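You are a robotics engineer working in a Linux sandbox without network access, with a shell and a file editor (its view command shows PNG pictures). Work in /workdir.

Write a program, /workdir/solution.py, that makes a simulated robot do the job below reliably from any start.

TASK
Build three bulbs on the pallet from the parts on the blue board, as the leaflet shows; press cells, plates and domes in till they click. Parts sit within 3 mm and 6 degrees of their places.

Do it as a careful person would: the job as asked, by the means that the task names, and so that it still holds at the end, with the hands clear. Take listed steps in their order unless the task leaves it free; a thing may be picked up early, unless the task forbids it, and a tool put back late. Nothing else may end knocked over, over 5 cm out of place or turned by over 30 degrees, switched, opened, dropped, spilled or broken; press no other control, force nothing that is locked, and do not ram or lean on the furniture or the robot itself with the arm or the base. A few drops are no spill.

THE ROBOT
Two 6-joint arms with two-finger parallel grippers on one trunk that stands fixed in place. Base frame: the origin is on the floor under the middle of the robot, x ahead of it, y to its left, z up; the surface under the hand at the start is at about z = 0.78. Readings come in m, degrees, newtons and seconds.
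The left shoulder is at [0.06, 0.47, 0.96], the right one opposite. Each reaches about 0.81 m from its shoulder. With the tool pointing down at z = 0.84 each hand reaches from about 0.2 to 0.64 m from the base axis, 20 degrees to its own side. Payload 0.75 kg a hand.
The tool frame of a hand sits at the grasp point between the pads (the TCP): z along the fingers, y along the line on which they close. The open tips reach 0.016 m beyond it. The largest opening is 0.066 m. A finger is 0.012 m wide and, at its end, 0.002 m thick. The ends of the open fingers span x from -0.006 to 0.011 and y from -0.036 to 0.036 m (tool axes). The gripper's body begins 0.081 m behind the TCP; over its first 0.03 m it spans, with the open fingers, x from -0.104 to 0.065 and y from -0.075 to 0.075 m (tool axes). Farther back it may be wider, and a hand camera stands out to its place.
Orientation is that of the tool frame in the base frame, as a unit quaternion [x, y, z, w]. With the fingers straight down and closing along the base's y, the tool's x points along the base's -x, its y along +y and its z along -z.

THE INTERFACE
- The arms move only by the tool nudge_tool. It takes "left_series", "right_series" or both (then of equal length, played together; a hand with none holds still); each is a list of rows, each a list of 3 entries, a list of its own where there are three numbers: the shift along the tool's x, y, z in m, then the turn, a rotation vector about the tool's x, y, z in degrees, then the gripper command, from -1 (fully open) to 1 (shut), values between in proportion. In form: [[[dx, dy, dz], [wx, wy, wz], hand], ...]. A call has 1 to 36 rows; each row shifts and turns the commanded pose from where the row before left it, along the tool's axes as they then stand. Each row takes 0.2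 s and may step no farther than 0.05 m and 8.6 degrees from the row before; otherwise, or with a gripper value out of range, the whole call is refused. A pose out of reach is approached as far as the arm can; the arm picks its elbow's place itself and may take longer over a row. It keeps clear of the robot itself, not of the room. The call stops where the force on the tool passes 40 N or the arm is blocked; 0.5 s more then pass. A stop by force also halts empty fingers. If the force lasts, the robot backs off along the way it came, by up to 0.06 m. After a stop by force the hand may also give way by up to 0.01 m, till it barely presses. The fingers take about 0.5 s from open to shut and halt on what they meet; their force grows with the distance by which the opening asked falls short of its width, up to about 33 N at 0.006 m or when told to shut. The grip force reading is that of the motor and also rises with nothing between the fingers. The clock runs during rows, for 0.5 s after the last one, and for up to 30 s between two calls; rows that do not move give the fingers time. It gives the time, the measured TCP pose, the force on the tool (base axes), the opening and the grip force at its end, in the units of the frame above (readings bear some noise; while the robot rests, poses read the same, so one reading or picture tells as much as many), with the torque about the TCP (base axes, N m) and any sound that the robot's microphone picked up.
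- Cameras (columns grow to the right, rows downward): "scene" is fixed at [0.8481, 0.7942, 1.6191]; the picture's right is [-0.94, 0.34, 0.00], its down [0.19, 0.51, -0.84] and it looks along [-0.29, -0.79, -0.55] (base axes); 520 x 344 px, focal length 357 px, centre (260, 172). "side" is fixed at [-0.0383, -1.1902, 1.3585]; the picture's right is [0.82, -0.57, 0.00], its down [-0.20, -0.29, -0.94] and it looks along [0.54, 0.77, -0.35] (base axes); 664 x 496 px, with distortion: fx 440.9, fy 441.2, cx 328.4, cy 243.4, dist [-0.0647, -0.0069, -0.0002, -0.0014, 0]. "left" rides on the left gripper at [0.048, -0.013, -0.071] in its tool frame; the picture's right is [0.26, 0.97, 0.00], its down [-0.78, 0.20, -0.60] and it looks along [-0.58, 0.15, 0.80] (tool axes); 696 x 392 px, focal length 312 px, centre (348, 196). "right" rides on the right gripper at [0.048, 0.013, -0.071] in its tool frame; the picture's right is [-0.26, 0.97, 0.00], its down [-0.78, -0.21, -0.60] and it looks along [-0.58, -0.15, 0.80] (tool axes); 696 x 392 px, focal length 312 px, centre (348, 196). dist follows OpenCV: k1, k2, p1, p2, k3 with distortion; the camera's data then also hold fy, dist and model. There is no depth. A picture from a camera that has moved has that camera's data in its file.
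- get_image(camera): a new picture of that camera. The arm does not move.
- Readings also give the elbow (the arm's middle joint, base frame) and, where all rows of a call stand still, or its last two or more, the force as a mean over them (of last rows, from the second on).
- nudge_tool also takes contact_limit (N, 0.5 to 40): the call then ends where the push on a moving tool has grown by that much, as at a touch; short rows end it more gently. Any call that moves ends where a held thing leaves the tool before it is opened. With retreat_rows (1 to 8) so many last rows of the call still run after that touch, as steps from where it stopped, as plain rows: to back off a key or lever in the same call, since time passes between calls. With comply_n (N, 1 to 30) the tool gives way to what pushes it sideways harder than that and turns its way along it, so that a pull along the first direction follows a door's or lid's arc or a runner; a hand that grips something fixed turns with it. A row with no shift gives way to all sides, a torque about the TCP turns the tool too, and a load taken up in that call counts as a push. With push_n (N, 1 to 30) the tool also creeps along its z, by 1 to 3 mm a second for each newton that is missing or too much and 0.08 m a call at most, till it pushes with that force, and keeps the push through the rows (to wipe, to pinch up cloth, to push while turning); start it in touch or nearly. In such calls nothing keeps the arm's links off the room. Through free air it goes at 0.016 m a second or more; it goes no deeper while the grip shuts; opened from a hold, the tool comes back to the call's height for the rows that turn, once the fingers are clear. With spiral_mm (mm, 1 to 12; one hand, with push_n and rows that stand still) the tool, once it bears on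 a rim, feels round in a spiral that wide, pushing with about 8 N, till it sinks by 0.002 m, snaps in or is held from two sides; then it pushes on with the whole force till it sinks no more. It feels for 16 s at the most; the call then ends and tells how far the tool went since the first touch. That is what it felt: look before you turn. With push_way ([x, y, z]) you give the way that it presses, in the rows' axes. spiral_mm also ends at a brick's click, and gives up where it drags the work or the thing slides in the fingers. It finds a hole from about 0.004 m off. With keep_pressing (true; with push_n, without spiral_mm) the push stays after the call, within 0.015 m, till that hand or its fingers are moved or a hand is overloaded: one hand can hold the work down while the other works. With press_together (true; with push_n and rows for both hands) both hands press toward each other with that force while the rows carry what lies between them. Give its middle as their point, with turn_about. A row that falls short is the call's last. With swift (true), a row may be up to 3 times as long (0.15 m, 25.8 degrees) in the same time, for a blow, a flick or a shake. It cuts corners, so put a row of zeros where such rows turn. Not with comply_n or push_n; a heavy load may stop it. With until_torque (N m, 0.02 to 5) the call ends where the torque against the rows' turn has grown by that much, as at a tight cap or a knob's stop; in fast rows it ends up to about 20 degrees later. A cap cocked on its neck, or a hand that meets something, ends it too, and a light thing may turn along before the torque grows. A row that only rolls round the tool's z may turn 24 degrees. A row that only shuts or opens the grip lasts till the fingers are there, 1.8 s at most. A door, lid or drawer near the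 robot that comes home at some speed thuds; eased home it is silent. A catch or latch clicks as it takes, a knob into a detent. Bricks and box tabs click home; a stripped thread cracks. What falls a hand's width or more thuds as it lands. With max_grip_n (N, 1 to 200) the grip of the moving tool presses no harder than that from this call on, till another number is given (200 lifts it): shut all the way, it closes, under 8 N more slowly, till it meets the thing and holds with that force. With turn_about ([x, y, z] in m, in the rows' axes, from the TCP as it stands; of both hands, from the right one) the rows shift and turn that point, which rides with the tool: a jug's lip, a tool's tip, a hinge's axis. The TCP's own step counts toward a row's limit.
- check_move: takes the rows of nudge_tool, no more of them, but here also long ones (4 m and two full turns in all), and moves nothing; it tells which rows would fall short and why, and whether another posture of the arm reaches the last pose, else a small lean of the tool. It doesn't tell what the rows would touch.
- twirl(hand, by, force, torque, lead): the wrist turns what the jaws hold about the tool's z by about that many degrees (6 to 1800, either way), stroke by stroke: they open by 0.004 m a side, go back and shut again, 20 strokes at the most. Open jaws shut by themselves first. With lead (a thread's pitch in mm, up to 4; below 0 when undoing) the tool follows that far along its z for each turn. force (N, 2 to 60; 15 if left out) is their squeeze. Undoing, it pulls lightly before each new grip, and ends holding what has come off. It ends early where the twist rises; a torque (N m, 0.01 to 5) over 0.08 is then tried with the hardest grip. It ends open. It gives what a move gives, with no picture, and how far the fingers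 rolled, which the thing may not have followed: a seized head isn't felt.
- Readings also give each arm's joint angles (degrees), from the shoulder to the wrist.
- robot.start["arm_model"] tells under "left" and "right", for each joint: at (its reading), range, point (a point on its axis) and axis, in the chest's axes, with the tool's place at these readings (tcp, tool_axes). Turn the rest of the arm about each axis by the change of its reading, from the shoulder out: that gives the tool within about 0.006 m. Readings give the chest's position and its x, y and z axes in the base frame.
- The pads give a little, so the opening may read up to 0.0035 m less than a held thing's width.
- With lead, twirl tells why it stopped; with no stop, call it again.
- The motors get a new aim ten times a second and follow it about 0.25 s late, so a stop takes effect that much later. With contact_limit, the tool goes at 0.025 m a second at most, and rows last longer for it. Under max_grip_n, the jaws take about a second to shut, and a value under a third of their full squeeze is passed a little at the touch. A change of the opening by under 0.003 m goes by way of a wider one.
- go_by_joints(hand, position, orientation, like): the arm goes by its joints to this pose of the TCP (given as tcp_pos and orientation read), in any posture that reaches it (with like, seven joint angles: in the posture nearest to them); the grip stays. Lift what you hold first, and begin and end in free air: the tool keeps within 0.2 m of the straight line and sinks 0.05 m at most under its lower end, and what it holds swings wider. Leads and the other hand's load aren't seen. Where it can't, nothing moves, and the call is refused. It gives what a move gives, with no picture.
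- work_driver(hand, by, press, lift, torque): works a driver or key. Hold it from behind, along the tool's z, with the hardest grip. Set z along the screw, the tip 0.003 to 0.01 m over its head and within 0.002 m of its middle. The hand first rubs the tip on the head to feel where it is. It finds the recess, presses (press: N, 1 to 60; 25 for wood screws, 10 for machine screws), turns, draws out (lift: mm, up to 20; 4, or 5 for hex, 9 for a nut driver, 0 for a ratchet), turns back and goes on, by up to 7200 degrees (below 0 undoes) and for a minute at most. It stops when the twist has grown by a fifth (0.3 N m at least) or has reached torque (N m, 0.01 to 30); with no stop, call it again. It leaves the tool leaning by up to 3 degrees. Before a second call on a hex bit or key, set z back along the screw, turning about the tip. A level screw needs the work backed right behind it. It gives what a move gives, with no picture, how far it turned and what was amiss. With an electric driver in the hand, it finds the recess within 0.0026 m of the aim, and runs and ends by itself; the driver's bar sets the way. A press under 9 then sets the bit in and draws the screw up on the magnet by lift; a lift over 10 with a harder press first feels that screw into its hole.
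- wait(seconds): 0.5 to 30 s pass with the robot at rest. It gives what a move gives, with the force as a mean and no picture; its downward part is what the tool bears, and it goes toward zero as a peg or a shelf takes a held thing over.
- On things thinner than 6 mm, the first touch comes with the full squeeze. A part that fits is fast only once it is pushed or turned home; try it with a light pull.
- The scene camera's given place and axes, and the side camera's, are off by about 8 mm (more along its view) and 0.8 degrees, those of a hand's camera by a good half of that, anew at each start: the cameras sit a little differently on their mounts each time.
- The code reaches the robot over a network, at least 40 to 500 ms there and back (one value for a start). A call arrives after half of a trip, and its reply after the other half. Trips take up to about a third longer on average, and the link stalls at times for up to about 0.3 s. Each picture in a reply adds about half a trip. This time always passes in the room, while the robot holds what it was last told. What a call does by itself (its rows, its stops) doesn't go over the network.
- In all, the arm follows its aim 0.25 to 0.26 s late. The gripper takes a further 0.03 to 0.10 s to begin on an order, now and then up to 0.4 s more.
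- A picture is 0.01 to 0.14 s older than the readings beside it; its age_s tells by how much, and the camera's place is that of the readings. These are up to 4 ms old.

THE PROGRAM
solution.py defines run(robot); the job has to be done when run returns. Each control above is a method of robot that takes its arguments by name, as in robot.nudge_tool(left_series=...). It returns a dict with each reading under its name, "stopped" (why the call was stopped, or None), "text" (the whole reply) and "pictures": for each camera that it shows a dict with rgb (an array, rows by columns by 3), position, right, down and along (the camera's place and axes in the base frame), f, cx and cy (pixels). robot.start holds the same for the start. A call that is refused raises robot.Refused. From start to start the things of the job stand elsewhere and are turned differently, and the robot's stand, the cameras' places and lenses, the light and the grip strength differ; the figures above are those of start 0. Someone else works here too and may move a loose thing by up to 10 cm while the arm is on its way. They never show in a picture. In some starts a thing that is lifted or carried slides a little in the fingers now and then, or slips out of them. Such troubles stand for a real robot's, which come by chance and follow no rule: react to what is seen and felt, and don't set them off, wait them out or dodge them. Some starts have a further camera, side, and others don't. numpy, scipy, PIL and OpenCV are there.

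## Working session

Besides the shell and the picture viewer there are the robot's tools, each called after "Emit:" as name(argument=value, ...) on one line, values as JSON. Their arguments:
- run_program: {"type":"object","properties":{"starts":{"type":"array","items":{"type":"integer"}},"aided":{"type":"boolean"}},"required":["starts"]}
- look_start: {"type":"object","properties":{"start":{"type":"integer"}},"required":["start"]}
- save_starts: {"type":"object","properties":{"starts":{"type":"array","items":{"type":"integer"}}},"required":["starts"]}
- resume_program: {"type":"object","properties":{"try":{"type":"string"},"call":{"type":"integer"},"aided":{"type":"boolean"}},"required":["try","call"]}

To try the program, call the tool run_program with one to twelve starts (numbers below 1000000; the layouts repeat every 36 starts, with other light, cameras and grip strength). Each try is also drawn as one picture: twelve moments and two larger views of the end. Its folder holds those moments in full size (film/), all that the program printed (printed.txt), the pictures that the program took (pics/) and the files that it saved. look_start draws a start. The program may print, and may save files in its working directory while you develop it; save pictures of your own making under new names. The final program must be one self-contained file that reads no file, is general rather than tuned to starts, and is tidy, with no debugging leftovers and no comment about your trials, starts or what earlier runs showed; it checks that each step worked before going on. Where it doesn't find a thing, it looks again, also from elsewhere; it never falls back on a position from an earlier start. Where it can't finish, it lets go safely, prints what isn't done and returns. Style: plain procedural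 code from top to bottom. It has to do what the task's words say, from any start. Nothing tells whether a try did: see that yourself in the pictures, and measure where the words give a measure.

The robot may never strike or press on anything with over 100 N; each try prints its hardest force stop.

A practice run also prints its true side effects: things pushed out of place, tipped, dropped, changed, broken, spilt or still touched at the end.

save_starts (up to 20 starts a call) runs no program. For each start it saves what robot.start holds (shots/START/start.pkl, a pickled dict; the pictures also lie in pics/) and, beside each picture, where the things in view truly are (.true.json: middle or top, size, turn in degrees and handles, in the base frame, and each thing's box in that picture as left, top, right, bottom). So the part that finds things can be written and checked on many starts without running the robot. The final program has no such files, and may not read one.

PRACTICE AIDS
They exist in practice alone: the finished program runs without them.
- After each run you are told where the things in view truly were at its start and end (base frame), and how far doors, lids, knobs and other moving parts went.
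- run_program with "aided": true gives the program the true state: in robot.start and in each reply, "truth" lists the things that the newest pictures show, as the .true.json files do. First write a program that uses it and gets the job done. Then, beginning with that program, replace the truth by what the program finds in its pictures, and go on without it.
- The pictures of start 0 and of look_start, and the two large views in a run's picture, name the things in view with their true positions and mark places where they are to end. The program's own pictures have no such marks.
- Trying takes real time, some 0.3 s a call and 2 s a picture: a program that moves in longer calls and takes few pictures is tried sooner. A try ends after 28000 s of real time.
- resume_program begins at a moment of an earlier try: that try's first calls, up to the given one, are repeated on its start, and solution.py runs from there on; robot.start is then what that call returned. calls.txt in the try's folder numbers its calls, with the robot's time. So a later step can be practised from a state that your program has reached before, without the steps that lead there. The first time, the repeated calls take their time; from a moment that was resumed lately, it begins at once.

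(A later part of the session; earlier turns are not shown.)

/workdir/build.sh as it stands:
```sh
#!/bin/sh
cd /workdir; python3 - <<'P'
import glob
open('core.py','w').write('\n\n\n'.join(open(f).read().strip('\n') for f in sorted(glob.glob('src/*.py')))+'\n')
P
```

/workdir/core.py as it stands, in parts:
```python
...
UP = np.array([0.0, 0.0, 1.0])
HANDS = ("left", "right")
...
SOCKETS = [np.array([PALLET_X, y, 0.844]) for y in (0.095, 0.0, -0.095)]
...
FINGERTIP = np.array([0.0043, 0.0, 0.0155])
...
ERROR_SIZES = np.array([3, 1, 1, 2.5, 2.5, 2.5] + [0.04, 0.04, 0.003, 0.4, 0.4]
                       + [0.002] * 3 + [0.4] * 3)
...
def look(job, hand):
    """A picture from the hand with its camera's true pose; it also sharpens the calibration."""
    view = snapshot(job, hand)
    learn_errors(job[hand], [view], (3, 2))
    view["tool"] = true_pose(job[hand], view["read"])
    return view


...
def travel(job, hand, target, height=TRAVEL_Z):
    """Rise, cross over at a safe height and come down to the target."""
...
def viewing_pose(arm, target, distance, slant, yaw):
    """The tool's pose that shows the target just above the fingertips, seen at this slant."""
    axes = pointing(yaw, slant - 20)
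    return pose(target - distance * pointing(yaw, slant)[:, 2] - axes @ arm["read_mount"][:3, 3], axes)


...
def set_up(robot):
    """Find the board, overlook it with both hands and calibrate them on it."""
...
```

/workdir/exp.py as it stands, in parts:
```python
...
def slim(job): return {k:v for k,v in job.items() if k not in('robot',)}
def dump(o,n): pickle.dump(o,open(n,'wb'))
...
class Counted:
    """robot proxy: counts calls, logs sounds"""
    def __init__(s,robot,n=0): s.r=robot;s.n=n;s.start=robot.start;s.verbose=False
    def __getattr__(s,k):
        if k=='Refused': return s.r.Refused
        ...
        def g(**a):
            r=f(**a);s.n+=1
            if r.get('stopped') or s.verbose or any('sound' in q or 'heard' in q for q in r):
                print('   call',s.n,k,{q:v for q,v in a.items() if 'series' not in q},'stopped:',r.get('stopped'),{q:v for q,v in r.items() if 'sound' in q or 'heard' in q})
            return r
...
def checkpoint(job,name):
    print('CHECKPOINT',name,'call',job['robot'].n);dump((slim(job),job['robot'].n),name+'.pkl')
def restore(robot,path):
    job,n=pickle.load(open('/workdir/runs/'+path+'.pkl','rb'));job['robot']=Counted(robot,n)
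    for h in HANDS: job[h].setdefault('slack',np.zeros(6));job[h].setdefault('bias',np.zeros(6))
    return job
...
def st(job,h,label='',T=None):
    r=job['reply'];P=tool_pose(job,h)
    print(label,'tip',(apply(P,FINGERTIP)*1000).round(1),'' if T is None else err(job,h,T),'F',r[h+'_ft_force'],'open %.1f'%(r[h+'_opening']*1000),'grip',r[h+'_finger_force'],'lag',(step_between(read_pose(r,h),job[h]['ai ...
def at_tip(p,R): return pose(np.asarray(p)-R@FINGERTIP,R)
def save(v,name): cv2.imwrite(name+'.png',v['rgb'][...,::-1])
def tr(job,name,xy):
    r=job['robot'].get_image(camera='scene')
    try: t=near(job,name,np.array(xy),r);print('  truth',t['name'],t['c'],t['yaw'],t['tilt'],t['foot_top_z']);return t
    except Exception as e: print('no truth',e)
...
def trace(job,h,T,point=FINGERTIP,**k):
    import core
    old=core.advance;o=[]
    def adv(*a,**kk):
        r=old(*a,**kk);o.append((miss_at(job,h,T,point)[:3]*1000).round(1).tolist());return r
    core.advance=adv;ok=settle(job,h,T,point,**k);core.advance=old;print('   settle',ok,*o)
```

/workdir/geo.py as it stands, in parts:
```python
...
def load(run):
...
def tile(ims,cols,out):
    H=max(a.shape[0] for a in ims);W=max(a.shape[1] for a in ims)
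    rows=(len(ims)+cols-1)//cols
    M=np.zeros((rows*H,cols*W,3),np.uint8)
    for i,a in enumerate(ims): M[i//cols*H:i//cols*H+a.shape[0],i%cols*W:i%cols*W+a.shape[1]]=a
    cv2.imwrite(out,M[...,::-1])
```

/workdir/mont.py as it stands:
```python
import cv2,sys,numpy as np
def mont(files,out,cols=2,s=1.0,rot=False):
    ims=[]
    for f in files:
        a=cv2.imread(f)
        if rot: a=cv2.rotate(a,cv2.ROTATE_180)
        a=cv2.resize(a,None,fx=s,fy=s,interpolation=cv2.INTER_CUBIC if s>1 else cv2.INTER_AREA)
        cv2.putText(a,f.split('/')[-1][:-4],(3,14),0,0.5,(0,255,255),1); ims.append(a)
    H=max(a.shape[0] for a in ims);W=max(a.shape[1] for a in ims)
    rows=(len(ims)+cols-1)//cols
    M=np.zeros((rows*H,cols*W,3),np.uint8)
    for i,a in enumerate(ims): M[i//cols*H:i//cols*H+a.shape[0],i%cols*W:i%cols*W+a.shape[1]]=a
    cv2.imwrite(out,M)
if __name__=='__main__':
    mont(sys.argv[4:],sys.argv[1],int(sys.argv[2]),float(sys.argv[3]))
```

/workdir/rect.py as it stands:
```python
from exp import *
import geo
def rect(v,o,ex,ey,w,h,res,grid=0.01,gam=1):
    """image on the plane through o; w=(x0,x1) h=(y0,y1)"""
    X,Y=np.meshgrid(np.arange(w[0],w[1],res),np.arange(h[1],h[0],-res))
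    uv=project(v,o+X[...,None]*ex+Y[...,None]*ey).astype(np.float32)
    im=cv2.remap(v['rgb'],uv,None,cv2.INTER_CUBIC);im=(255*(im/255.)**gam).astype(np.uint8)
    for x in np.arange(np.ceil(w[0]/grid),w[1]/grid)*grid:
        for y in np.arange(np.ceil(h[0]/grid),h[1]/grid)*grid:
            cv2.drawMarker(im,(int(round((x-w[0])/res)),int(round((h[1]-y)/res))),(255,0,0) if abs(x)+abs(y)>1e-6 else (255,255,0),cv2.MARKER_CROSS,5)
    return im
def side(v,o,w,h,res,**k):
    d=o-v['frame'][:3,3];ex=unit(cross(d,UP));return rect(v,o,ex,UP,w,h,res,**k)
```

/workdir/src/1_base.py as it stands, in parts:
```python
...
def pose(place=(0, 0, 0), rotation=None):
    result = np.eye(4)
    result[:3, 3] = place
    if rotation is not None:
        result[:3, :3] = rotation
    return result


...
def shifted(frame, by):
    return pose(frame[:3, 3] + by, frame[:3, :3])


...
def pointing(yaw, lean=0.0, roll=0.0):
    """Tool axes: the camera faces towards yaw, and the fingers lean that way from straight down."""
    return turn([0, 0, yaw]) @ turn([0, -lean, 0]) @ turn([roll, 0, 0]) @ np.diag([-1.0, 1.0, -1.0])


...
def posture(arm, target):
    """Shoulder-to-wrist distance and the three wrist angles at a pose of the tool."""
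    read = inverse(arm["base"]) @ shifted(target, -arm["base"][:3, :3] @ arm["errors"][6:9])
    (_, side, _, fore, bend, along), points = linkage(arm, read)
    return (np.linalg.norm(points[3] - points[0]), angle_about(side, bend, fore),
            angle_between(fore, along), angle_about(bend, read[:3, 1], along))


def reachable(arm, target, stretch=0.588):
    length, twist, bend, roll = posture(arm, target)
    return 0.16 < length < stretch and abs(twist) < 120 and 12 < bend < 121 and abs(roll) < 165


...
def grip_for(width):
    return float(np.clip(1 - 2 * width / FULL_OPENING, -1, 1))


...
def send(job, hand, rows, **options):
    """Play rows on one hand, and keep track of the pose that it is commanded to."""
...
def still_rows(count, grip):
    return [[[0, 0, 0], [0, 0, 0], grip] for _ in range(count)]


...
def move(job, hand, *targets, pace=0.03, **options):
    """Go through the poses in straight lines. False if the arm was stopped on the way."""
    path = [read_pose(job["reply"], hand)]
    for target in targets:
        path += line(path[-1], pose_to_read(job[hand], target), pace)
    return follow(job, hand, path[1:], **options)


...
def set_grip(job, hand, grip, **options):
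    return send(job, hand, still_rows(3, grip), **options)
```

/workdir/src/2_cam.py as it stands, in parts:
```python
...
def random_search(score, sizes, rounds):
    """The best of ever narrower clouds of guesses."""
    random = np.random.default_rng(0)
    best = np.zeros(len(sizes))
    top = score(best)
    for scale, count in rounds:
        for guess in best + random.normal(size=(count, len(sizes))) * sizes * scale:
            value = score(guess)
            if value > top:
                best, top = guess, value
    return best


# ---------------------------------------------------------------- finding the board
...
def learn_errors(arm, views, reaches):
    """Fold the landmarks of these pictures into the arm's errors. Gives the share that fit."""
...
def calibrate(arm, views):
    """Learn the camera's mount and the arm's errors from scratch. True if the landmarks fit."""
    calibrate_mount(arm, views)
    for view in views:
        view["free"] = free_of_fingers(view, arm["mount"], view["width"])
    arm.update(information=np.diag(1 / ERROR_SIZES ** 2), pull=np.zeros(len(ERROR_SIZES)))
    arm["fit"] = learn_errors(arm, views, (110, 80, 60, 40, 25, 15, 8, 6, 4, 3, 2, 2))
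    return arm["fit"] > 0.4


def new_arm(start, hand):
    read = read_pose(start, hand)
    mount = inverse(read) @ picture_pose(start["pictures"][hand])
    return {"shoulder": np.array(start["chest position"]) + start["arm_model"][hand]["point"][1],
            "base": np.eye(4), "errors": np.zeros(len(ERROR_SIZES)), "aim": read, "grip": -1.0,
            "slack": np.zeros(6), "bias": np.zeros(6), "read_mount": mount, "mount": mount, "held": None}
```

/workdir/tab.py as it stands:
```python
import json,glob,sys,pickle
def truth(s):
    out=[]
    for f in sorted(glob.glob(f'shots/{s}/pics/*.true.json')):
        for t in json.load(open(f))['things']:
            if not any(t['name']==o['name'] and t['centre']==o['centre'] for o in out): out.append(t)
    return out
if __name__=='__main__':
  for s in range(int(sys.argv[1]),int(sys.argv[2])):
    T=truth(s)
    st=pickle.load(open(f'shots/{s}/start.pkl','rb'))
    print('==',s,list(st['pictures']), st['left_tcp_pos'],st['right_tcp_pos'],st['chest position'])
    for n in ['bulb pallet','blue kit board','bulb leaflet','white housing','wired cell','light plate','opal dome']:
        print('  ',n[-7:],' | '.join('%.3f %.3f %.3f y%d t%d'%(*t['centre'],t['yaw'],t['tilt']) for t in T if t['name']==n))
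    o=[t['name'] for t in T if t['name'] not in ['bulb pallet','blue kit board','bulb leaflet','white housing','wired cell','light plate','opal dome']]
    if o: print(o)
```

View /workdir/v/a.png

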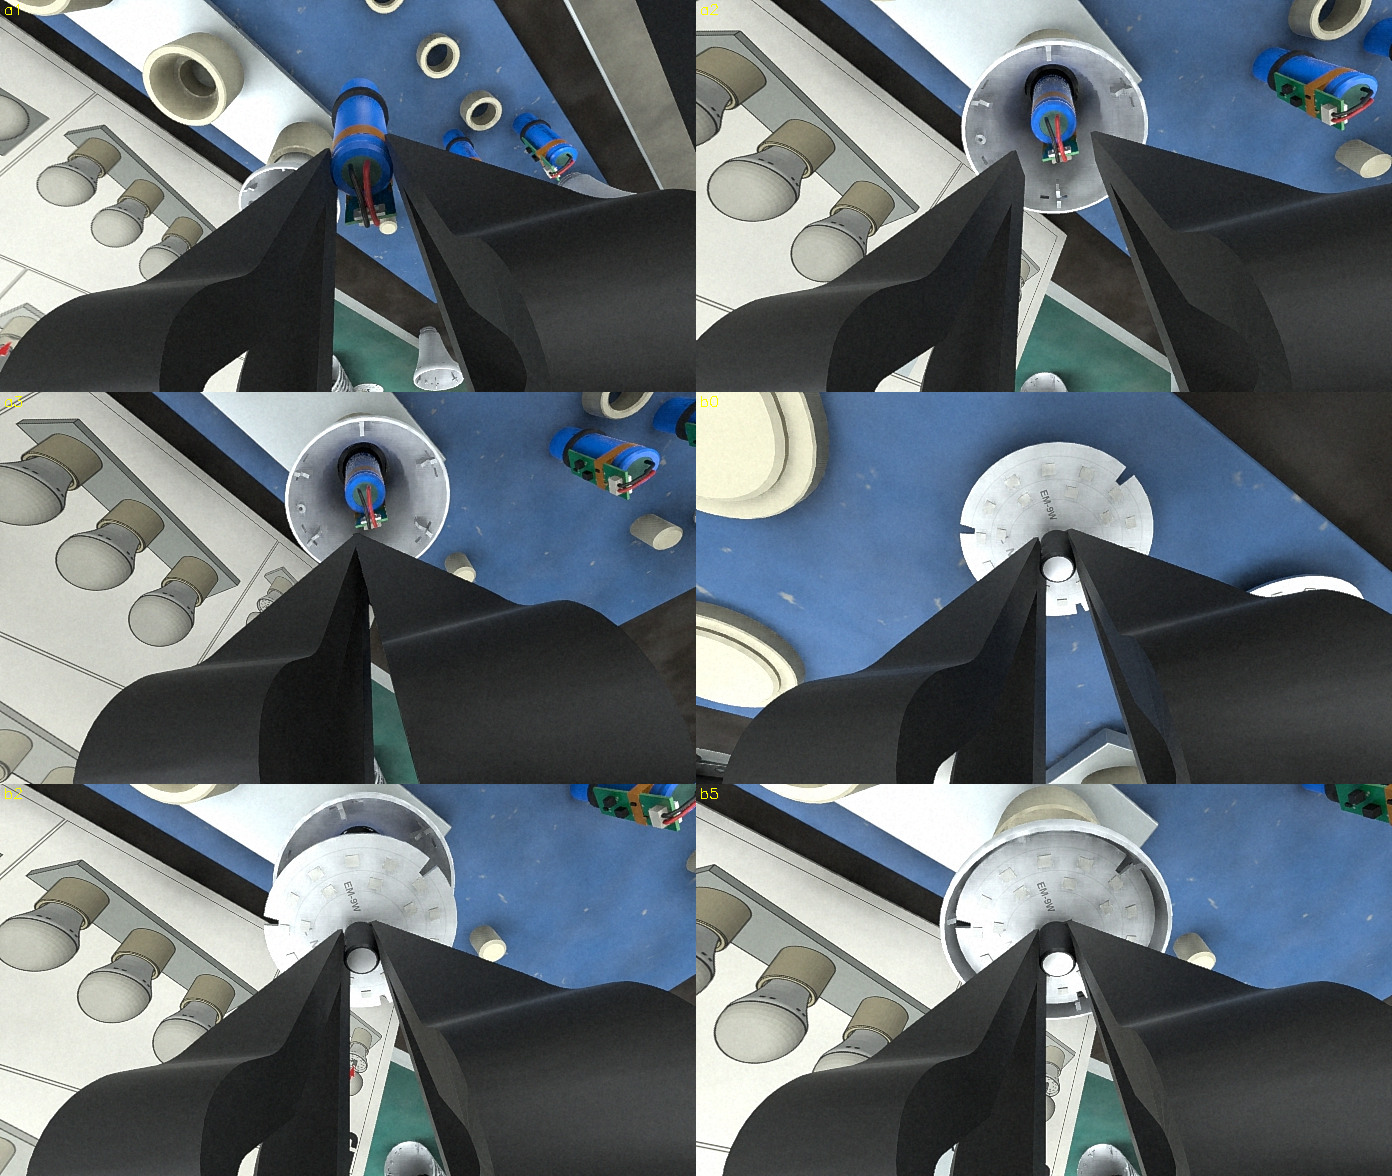

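```bash
cd /workdir
python3 - <<'E'
from exp import *
from rect import *
import tab,json
for t in tab.truth(0):
    if t['name'] in('opal dome','light plate','white housing','wired cell'): print(t)
o=pickle.load(open('runs/006_start0/job.pkl','rb'));print(type(o),len(o))
job,V,T=o
print(len(V),[ (v['frame'][:3,3].round(2).tolist()) for v in V])
E
```

```text
{'name': 'white housing', 'centre': [0.437, 0.06, 0.824], 'size': [0.067, 0.067, 0.072], 'yaw': -90.0, 'tilt': 0, 'foot_top_z': [0.788, 0.86], 'box': [226, 159, 287, 221]}
{'name': 'white housing', 'centre': [0.55, 0.288, 0.816], 'size': [0.067, 0.067, 0.072], 'yaw': -24.0, 'tilt': 0, 'foot_top_z': [0.78, 0.852], 'box': [389, 245, 436, 301]}
{'name': 'white housing', 'centre': [0.281, 0.158, 0.824], 'size': [0.067, 0.067, 0.072], 'yaw': -33.0, 'tilt': 0, 'foot_top_z': [0.788, 0.86], 'box': [341, 38, 417, 116]}
{'name': 'wired cell', 'centre': [0.337, 0.035, 0.825], 'size': [0.025, 0.022, 0.074], 'yaw': -16.0, 'tilt': 0, 'foot_top_z': [0.788, 0.861], 'box': [229, 78, 263, 122]}
{'name': 'light plate', 'centre': [0.273, -0.126, 0.795], 'size': [0.06, 0.06, 0.015], 'yaw': 72.0, 'tilt': 0, 'foot_top_z': [0.788, 0.803], 'box': [68, 0, 121, 17]}
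{'name': 'opal dome', 'centre': [0.437, -0.36, 0.815], 'size': [0.067, 0.067, 0.04], 'yaw': -90.0, 'tilt': 0, 'foot_top_z': [0.795, 0.835]}
{'name': 'wired cell', 'centre': [0.285, 0.066, 0.825], 'size': [0.025, 0.022, 0.074], 'yaw': -5.0, 'tilt': 0, 'foot_top_z': [0.788, 0.861], 'box': [264, 34, 297, 76]}
{'name': 'light plate', 'centre': [0.296, -0.277, 0.804], 'size': [0.06, 0.06, 0.015], 'yaw': 16.0, 'tilt': 0, 'foot_top_z': [0.797, 0.812]}
{'name': 'opal dome', 'centre': [0.457, -0.531, 0.809], 'size': [0.067, 0.067, 0.04], 'yaw': -35.0, 'tilt': 19, 'foot_top_z': [0.775, 0.843]}
{'name': 'wired cell', 'centre': [0.347, -0.08, 0.825], 'size': [0.025, 0.022, 0.074], 'yaw': 59.0, 'tilt': 0, 'foot_top_z': [0.788, 0.861], 'box': [101, 62, 156, 105]}
{'name': 'light plate', 'centre': [0.305, -0.375, 0.804], 'size': [0.06, 0.06, 0.015], 'yaw': 50.0, 'tilt': 0, 'foot_top_z': [0.797, 0.812]}
{'name': 'opal dome', 'centre': [0.293, -0.568, 0.8], 'size': [0.067, 0.067, 0.04], 'yaw': 93.0, 'tilt': 0, 'foot_top_z': [0.78, 0.82]}
<class 'tuple'> 3
16 [[-0.16, -0.37, 0.89], [-0.11, -0.42, 0.95], [-0.09, -0.14, 0.91], [-0.07, -0.2, 0.89], [0.05, -0.1, 0.96], [0.0, -0.12, 0.96], [-0.09, 0.26, 1.08], [-0.22, 0.23, 1.13], [-0.22, 0.23, 1.13], [0.03, 0.29, 0.94], [-0.09, 0.29, 0.95], [-0.16, 0.19, 0.95], [0.04, 0.44, 0.9], [0.13, 0.44, 0.99], [-0.09, 0.31, 0.98], [-0.13, 0.35, 0.97]]
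```

```bash
cd /workdir && python3 - <<'E'
from exp import *
from rect import *
import geo
job,V,T=pickle.load(open('runs/006_start0/job.pkl','rb'))
ims=[]
for i,o in((0,[.293-.375,-.568+.15,.78]),(1,[.293-.375,-.568+.15,.78]),(0,[.062,-.21,.795]),(2,[.062,-.21,.795])):
    ims.append(side(V[i],np.array(o),(-.045,.045),(-.025,.06),.00016))
geo.tile(ims[:2]+[cv2.resize(V[0]['rgb'],(562,316)),cv2.resize(V[1]['rgb'],(562,316))],2,'v/a.png')
E
```

```text
(no output)
```

View /workdir/v/a.png

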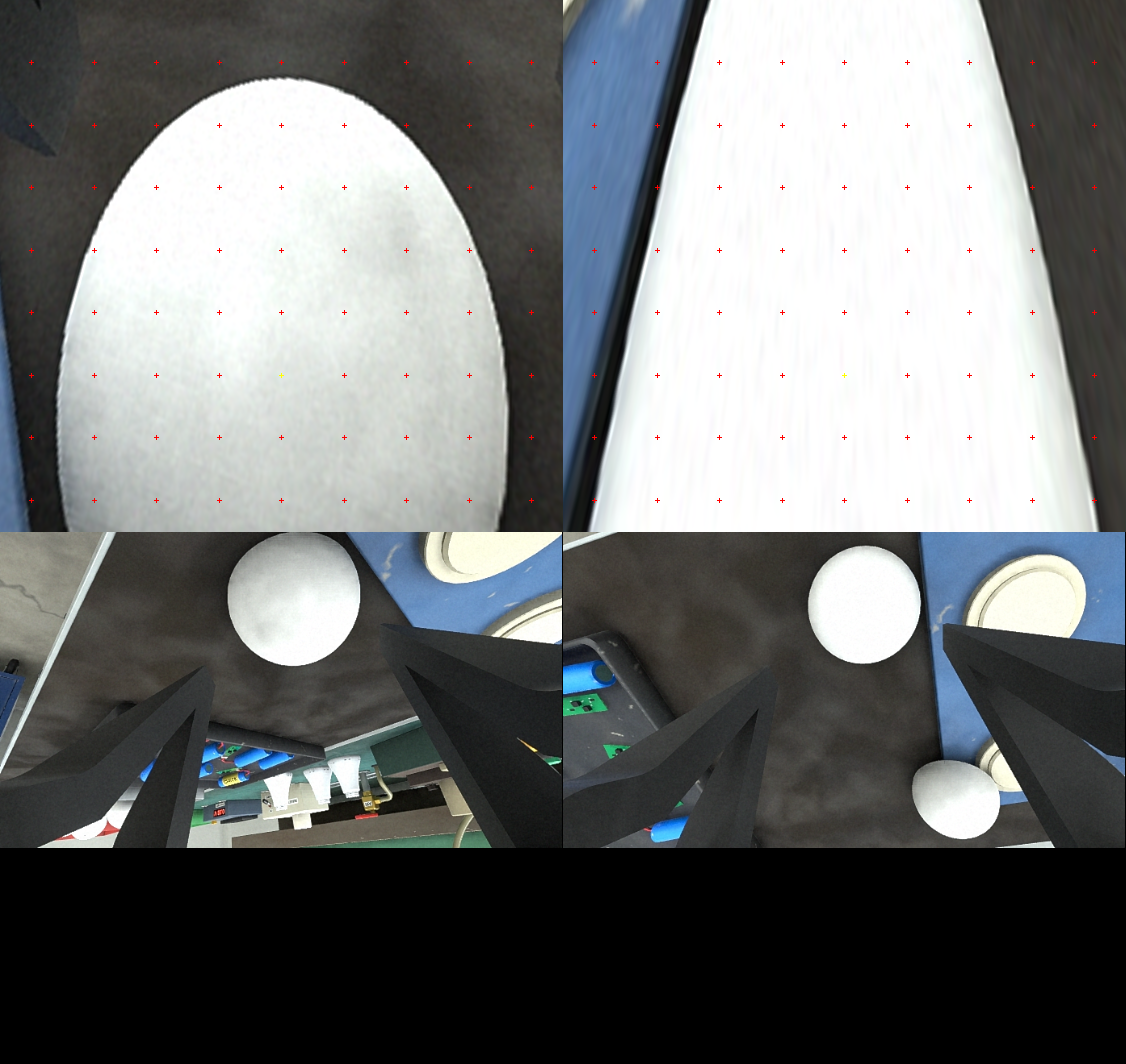

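```bash
cd /workdir && cat > solution.py <<'E'
import sys; sys.path.insert(0,'/workdir')
from exp import *
def run(robot):
    job=restore(robot,'021_start0/pover');robot=job['robot']
    h='right';arm=job[h]
    foot=np.array([FINGERTIP[0],0,FINGERTIP[2]+.005])
    R=pointing(48+33,0)
    P=pose(np.array([.058,.095,.887])-R@foot,R)
    move(job,h,shifted(P,UP*.03));trace(job,h,P,foot,stride=.008);st(job,h,'over',P)
    for f in(4,7,10):
        r=send(job,h,still_rows(8,1.0),push_n=f);st(job,h,'pushed %d'%f,P);t=tr(job,'plate',SOCKETS[0])
        if 'heard' in r: break
    set_grip(job,h,grip_for(.02));move(job,h,shifted(P,UP*.06),pace=.02);tr(job,'housing',SOCKETS[0]);V=[look(job,h)];save(V[-1],'a0')
    set_grip(job,h,-1.0)
    c=np.array([-.082,-.418,.78])
    for tg,sl,d,yaw in((c+UP*.02,68,.16,-10),(np.array([.062,-.21,.815]),65,.17,-5)):
        T=viewing_pose(arm,tg,d,sl,yaw);print(reachable(arm,T),posture(arm,T),T[:3,3])
        if reachable(arm,T): travel(job,h,T,.95);V.append(look(job,h));save(V[-1],'d%d'%sl)
    R=pointing(-10,0);G=at_tip(c+UP*.016,R)
    travel(job,h,shifted(G,UP*.05),.95);checkpoint(job,'dover')
    trace(job,h,G,stride=.008);st(job,h,'at',G);tr(job,'dome',c)
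    set_grip(job,h,1.0,max_grip_n=15);set_grip(job,h,1.0);st(job,h,'shut',G);tr(job,'dome',c);V.append(look(job,h));save(V[-1],'a1')
    move(job,h,shifted(G,UP*.05),pace=.02);st(job,h,'up',G);t=tr(job,'dome',c);V.append(look(job,h));save(V[-1],'a2')
    foot=np.array([FINGERTIP[0],0,FINGERTIP[2]+.016])
    R=pointing(48,0)
    P=pose(np.array([.058,.095,.89])-R@foot,R)
    travel(job,h,shifted(P,UP*.03),.96);t=tr(job,'dome',SOCKETS[0])
    trace(job,h,P,foot,stride=.008);st(job,h,'over',P);V.append(look(job,h));save(V[-1],'a3');t=tr(job,'dome',SOCKETS[0])
    checkpoint(job,'dover2')
    for f in(3,6,9,12,16):
        r=send(job,h,still_rows(8,1.0),push_n=f);st(job,h,'pushed %d'%f,P);t=tr(job,'dome',SOCKETS[0])
        if 'heard' in r: break
    set_grip(job,h,-1.0);move(job,h,shifted(P,UP*.06),pace=.02);t=tr(job,'dome',SOCKETS[0]);tr(job,'housing',SOCKETS[0])
    T=viewing_pose(arm,np.array([.058,.095,.89]),.16,70,48);travel(job,h,T,.97);V.append(look(job,h));save(V[-1],'a4')
    dump(V,'V.pkl')
E
```

```text
(no output)
```

Emit:
resume_program(try="021_start0", call=169, aided=true)

```text
start 0: the program ran to its end; ended at 262 s after 62 calls; force stops 0; side effects: none; picture: runs/022_start0/film.png
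truly, at the start (base frame, m): white housing middle [0.437, 0.06, 0.824], turned -90.0 degrees; white housing middle [0.55, 0.288, 0.816], turned -24.0 degrees; white housing middle [0.281, 0.158, 0.824], turned -33.0 degrees; wired cell middle [0.337, 0.035, 0.825], turned -16.0 degrees; light plate middle [0.273, -0.126, 0.795], turned 72.0 degrees; opal dome middle [0.437, -0.36, 0.815], turned -90.0 degrees; wired cell middle [0.285, 0.066, 0.825], turned -5.0 degrees; light plate middle [0.296, -0.277, 0.804], turned 16.0 degrees; opal dome middle [0.457, -0.531, 0.809], turned -35.0 degrees; wired cell middle [0.347, -0.08, 0.825], turned 59.0 degrees; light plate middle [0.305, -0.375, 0.804], turned 50.0 degrees; opal dome middle [0.293, -0.568, 0.8], turned 93.0 degrees; bulb pallet middle [0.433, -0.15, 0.816], turned -90.0 degrees; blue kit board middle [0.375, -0.15, 0.796], turned -90.0 degrees; bulb leaflet middle [0.612, -0.159, 0.913], turned -91.0 degrees
truly, at the end (base frame, m): white housing middle [0.433, -0.055, 0.849], turned -87.0 degrees; white housing middle [0.55, 0.288, 0.816], turned -24.0 degrees; white housing middle [0.281, 0.158, 0.824], turned -33.0 degrees; wired cell middle [0.337, 0.035, 0.825], turned -16.0 degrees; light plate middle [0.273, -0.126, 0.795], turned 72.0 degrees; opal dome middle [0.437, -0.36, 0.815], turned -90.0 degrees; wired cell middle [0.285, 0.066, 0.825], turned -5.0 degrees; light plate middle [0.296, -0.277, 0.804], turned 16.0 degrees; opal dome middle [0.457, -0.531, 0.809], turned -35.0 degrees; wired cell middle [0.434, -0.054, 0.84], turned 67.0 degrees; light plate middle [0.433, -0.055, 0.886], turned 86.0 degrees; opal dome middle [0.433, -0.055, 0.903], turned 150.0 degrees; bulb pallet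 middle [0.433, -0.15, 0.816], turned -90.0 degrees; blue kit board middle [0.375, -0.15, 0.796], turned -90.0 degrees; bulb leaflet middle [0.612, -0.159, 0.913], turned -91.0 degrees; battery middle [0.799, -0.069, 0.789], turned 85.0 degrees
truly, parts that move: green press button slides from 0 (shut) to 5 (open) mm: -0 at the start, -0 to -0 on the way, -0 at the end; driver board turns from 0 (shut) to 170 (open) degrees: -0 at the start, -0 to -0 on the way, -0 at the end; driver board turns from 0 (shut) to 170 (open) degrees: -0 at the start, -0 to -0 on the way, -0 at the end; battery lead turns from 0 (shut) to 110 (open) degrees: 0 at the start, 0 to 0 on the way, 0 at the end
[0.6, -0.5, -22.1] [-2.7, 1.1, -18.3] [-1.8, 2.2, -8.2] [-0.7, 1.1, -3.1] [1.1, -2.1, -2.1] [1.0, -1.4, 0.4] [-0.2, 1.4, 2.9] [-0.9, 0.4, 1.1] [-0.0, 1.0, -0.3] [-0.5, 0.1, -0.3]
over tip [ 58.5  94.9 892.3] [ 0.5 -0.2  0.4  0.3 -0.2 -0.1] F [-0.6, -0.1, -0.4] open 9.0 grip 32.8 lag [-1.7  5.9 11.2]
   call 181 nudge_tool {'push_n': 4} stopped: None {'heard': 'snap'}
pushed 4 tip [ 59.5  96.8 882.5] [ 1.3  1.6 -9.4  0.8 -0.6 -0. ] F [0.8, -0.9, 6.2] open 9.0 grip 32.8 lag [0. 0. 0.]
  truth light plate [0.059 0.097 0.887] 87.0 1 [0.879, 0.895]
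  truth white housing [0.059 0.095 0.849] -86.0 0 [0.813, 0.885]
False (np.float64(0.07620275280055155), 96.62306599189134, 42.43006565147405, -153.33502658187032) [-0.1475 -0.4187  0.8482]
True (np.float64(0.20850796631921392), -97.33100566114558, 27.986375557862583, 130.01479467529953) [-0.0096 -0.2158  0.8707]
CHECKPOINT dover call 190
   settle True [-3.3, -2.9, -40.4] [-1.1, -0.5, -32.2] [-0.8, 1.6, -23.7] [-0.3, 0.2, -15.1] [-0.0, 0.2, -7.5] [0.5, 1.7, -1.2] [0.6, -0.6, 0.2] [1.3, -0.9, 0.0] [-0.6, -0.1, 0.1]
at tip [ -81.4 -417.9  795.9] [ 0.6 -0.  -0.1  0.5  0.   0.2] F [1.6, -1.5, -0.5] open 65.7 grip 0.1 lag [-1.6 -2.5  6.6]
  truth opal dome [-0.082 -0.418  0.8  ] 93.0 0 [0.78, 0.82]
shut tip [ -81.4 -417.3  795.8] [ 0.7  0.6 -0.2  0.4  0.2  0.5] F [2.8, 0.1, -0.3] open 60.6 grip 12.6 lag [-1.7 -3.1  6.7]
  truth opal dome [-0.082 -0.417  0.8  ] 93.0 0 [0.78, 0.821]
up tip [ -84.3 -419.5  843.8] [-2.3 -1.3 47.8 -0.6 -0.  -0. ] F [-0.4, -1.2, -3.3] open 60.6 grip 13.2 lag [ 4.  -3.8 13.1]
  truth opal dome [-0.085 -0.419  0.848] 93.0 1 [0.827, 0.869]
  truth opal dome [0.056 0.09  0.948] 149.0 2 [0.927, 0.97]
   settle True [0.5, 0.9, -32.6] [0.4, 1.4, -23.9] [-1.1, 0.5, -20.3] [-0.8, 0.4, -9.3] [-0.8, -0.5, -5.9] [-0.6, 0.3, 1.8] [-0.5, 1.1, 1.5] [-0.1, 1.9, -0.6] [0.8, 0.0, -0.9] [1.1, -0.4, -1.1] [-0.3, -0.8, -1.3] [0.1, -0.6, -0.3]
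over tip [ 57.7  95.4 906.3] [-0.5  0.2  0.3  0.7 -0.7  0.2] F [2.7, 1.9, -0.4] open 60.6 grip 13.4 lag [ 1.1 -0.8  8.2]
  truth opal dome [0.057 0.094 0.911] 151.0 1 [0.89, 0.932]
CHECKPOINT dover2 call 223
   call 224 nudge_tool {'push_n': 3} stopped: None {'heard': 'snap'}
pushed 3 tip [ 59.   96.9 898.2] [ 0.6  1.6 -7.6  1.3 -1.3  0.2] F [1.1, 1.5, 4.1] open 60.6 grip 12.2 lag [0. 0. 0.]
  truth opal dome [0.058 0.096 0.903] 151.0 1 [0.882, 0.923]
  truth opal dome [0.058 0.095 0.903] 150.0 0 [0.883, 0.923]
  truth white housing [0.058 0.095 0.849] -87.0 0 [0.813, 0.885]
```

```bash
cd /workdir
cd runs/022_start0; python3 ../../mont.py ../../v/a.png 2 1 a0.png d65.png a1.png a2.png a3.png a4.png
```

```text
(no output)
```

View /workdir/v/a.png

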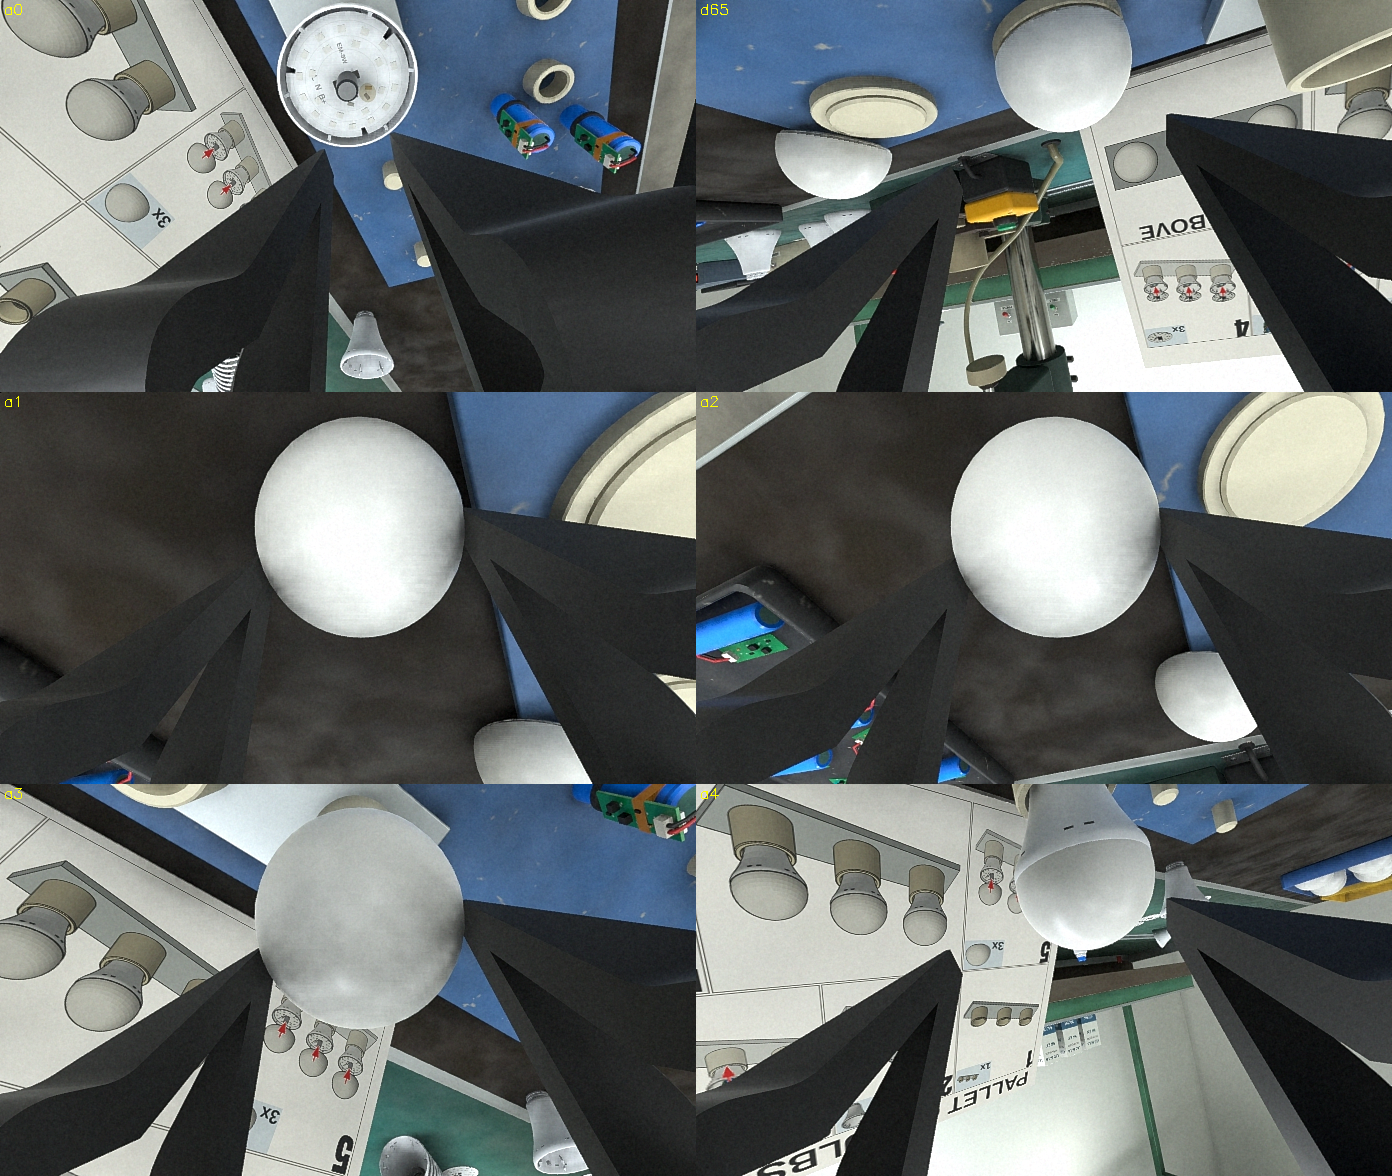

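```bash
cd /workdir
python3 - <<'E'
s=open('src/2_cam.py').read()
old=s[s.index('    arm.update(information=np.diag(1 / ERROR_SIZES ** 2), pull'):s.index('def new_arm')]
new='''    random = np.random.default_rng(0)
    for attempt in range(12):
        arm.update(information=np.diag(1 / ERROR_SIZES ** 2), pull=np.zeros(len(ERROR_SIZES)),
                   errors=0.6 * min(attempt, 1) * random.normal(size=len(ERROR_SIZES)) * ERROR_SIZES)
        arm["fit"] = learn_errors(arm, views, (110, 80, 60, 40, 25, 15, 8, 6, 4, 3, 2, 2))
        if arm["fit"] > 0.5:
            return True
    return False


'''
open('src/2_cam.py','w').write(s.replace(old,new))
s=open('exp.py').read()
s=s.replace("s.verbose=False\n","s.verbose=False;s.truth=[robot.start.get('truth')]\n").replace("r=f(**a);s.n+=1\n","r=f(**a);s.n+=1\n            if k=='get_image': s.truth.append(r.get('truth'))\n")
open('exp.py','w').write(s)
E
./build.sh; cat > solution.py <<'E'
import sys; sys.path.insert(0,'/workdir')
from exp import *
def run(robot):
    robot=Counted(robot)
    job=set_up(robot)
    print([round(job[h]['fit'],2) for h in HANDS],len(job['survey']))
    dump((slim(job),robot.truth),'survey.pkl');checkpoint(job,'setup')
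E
```

```text
(no output)
```

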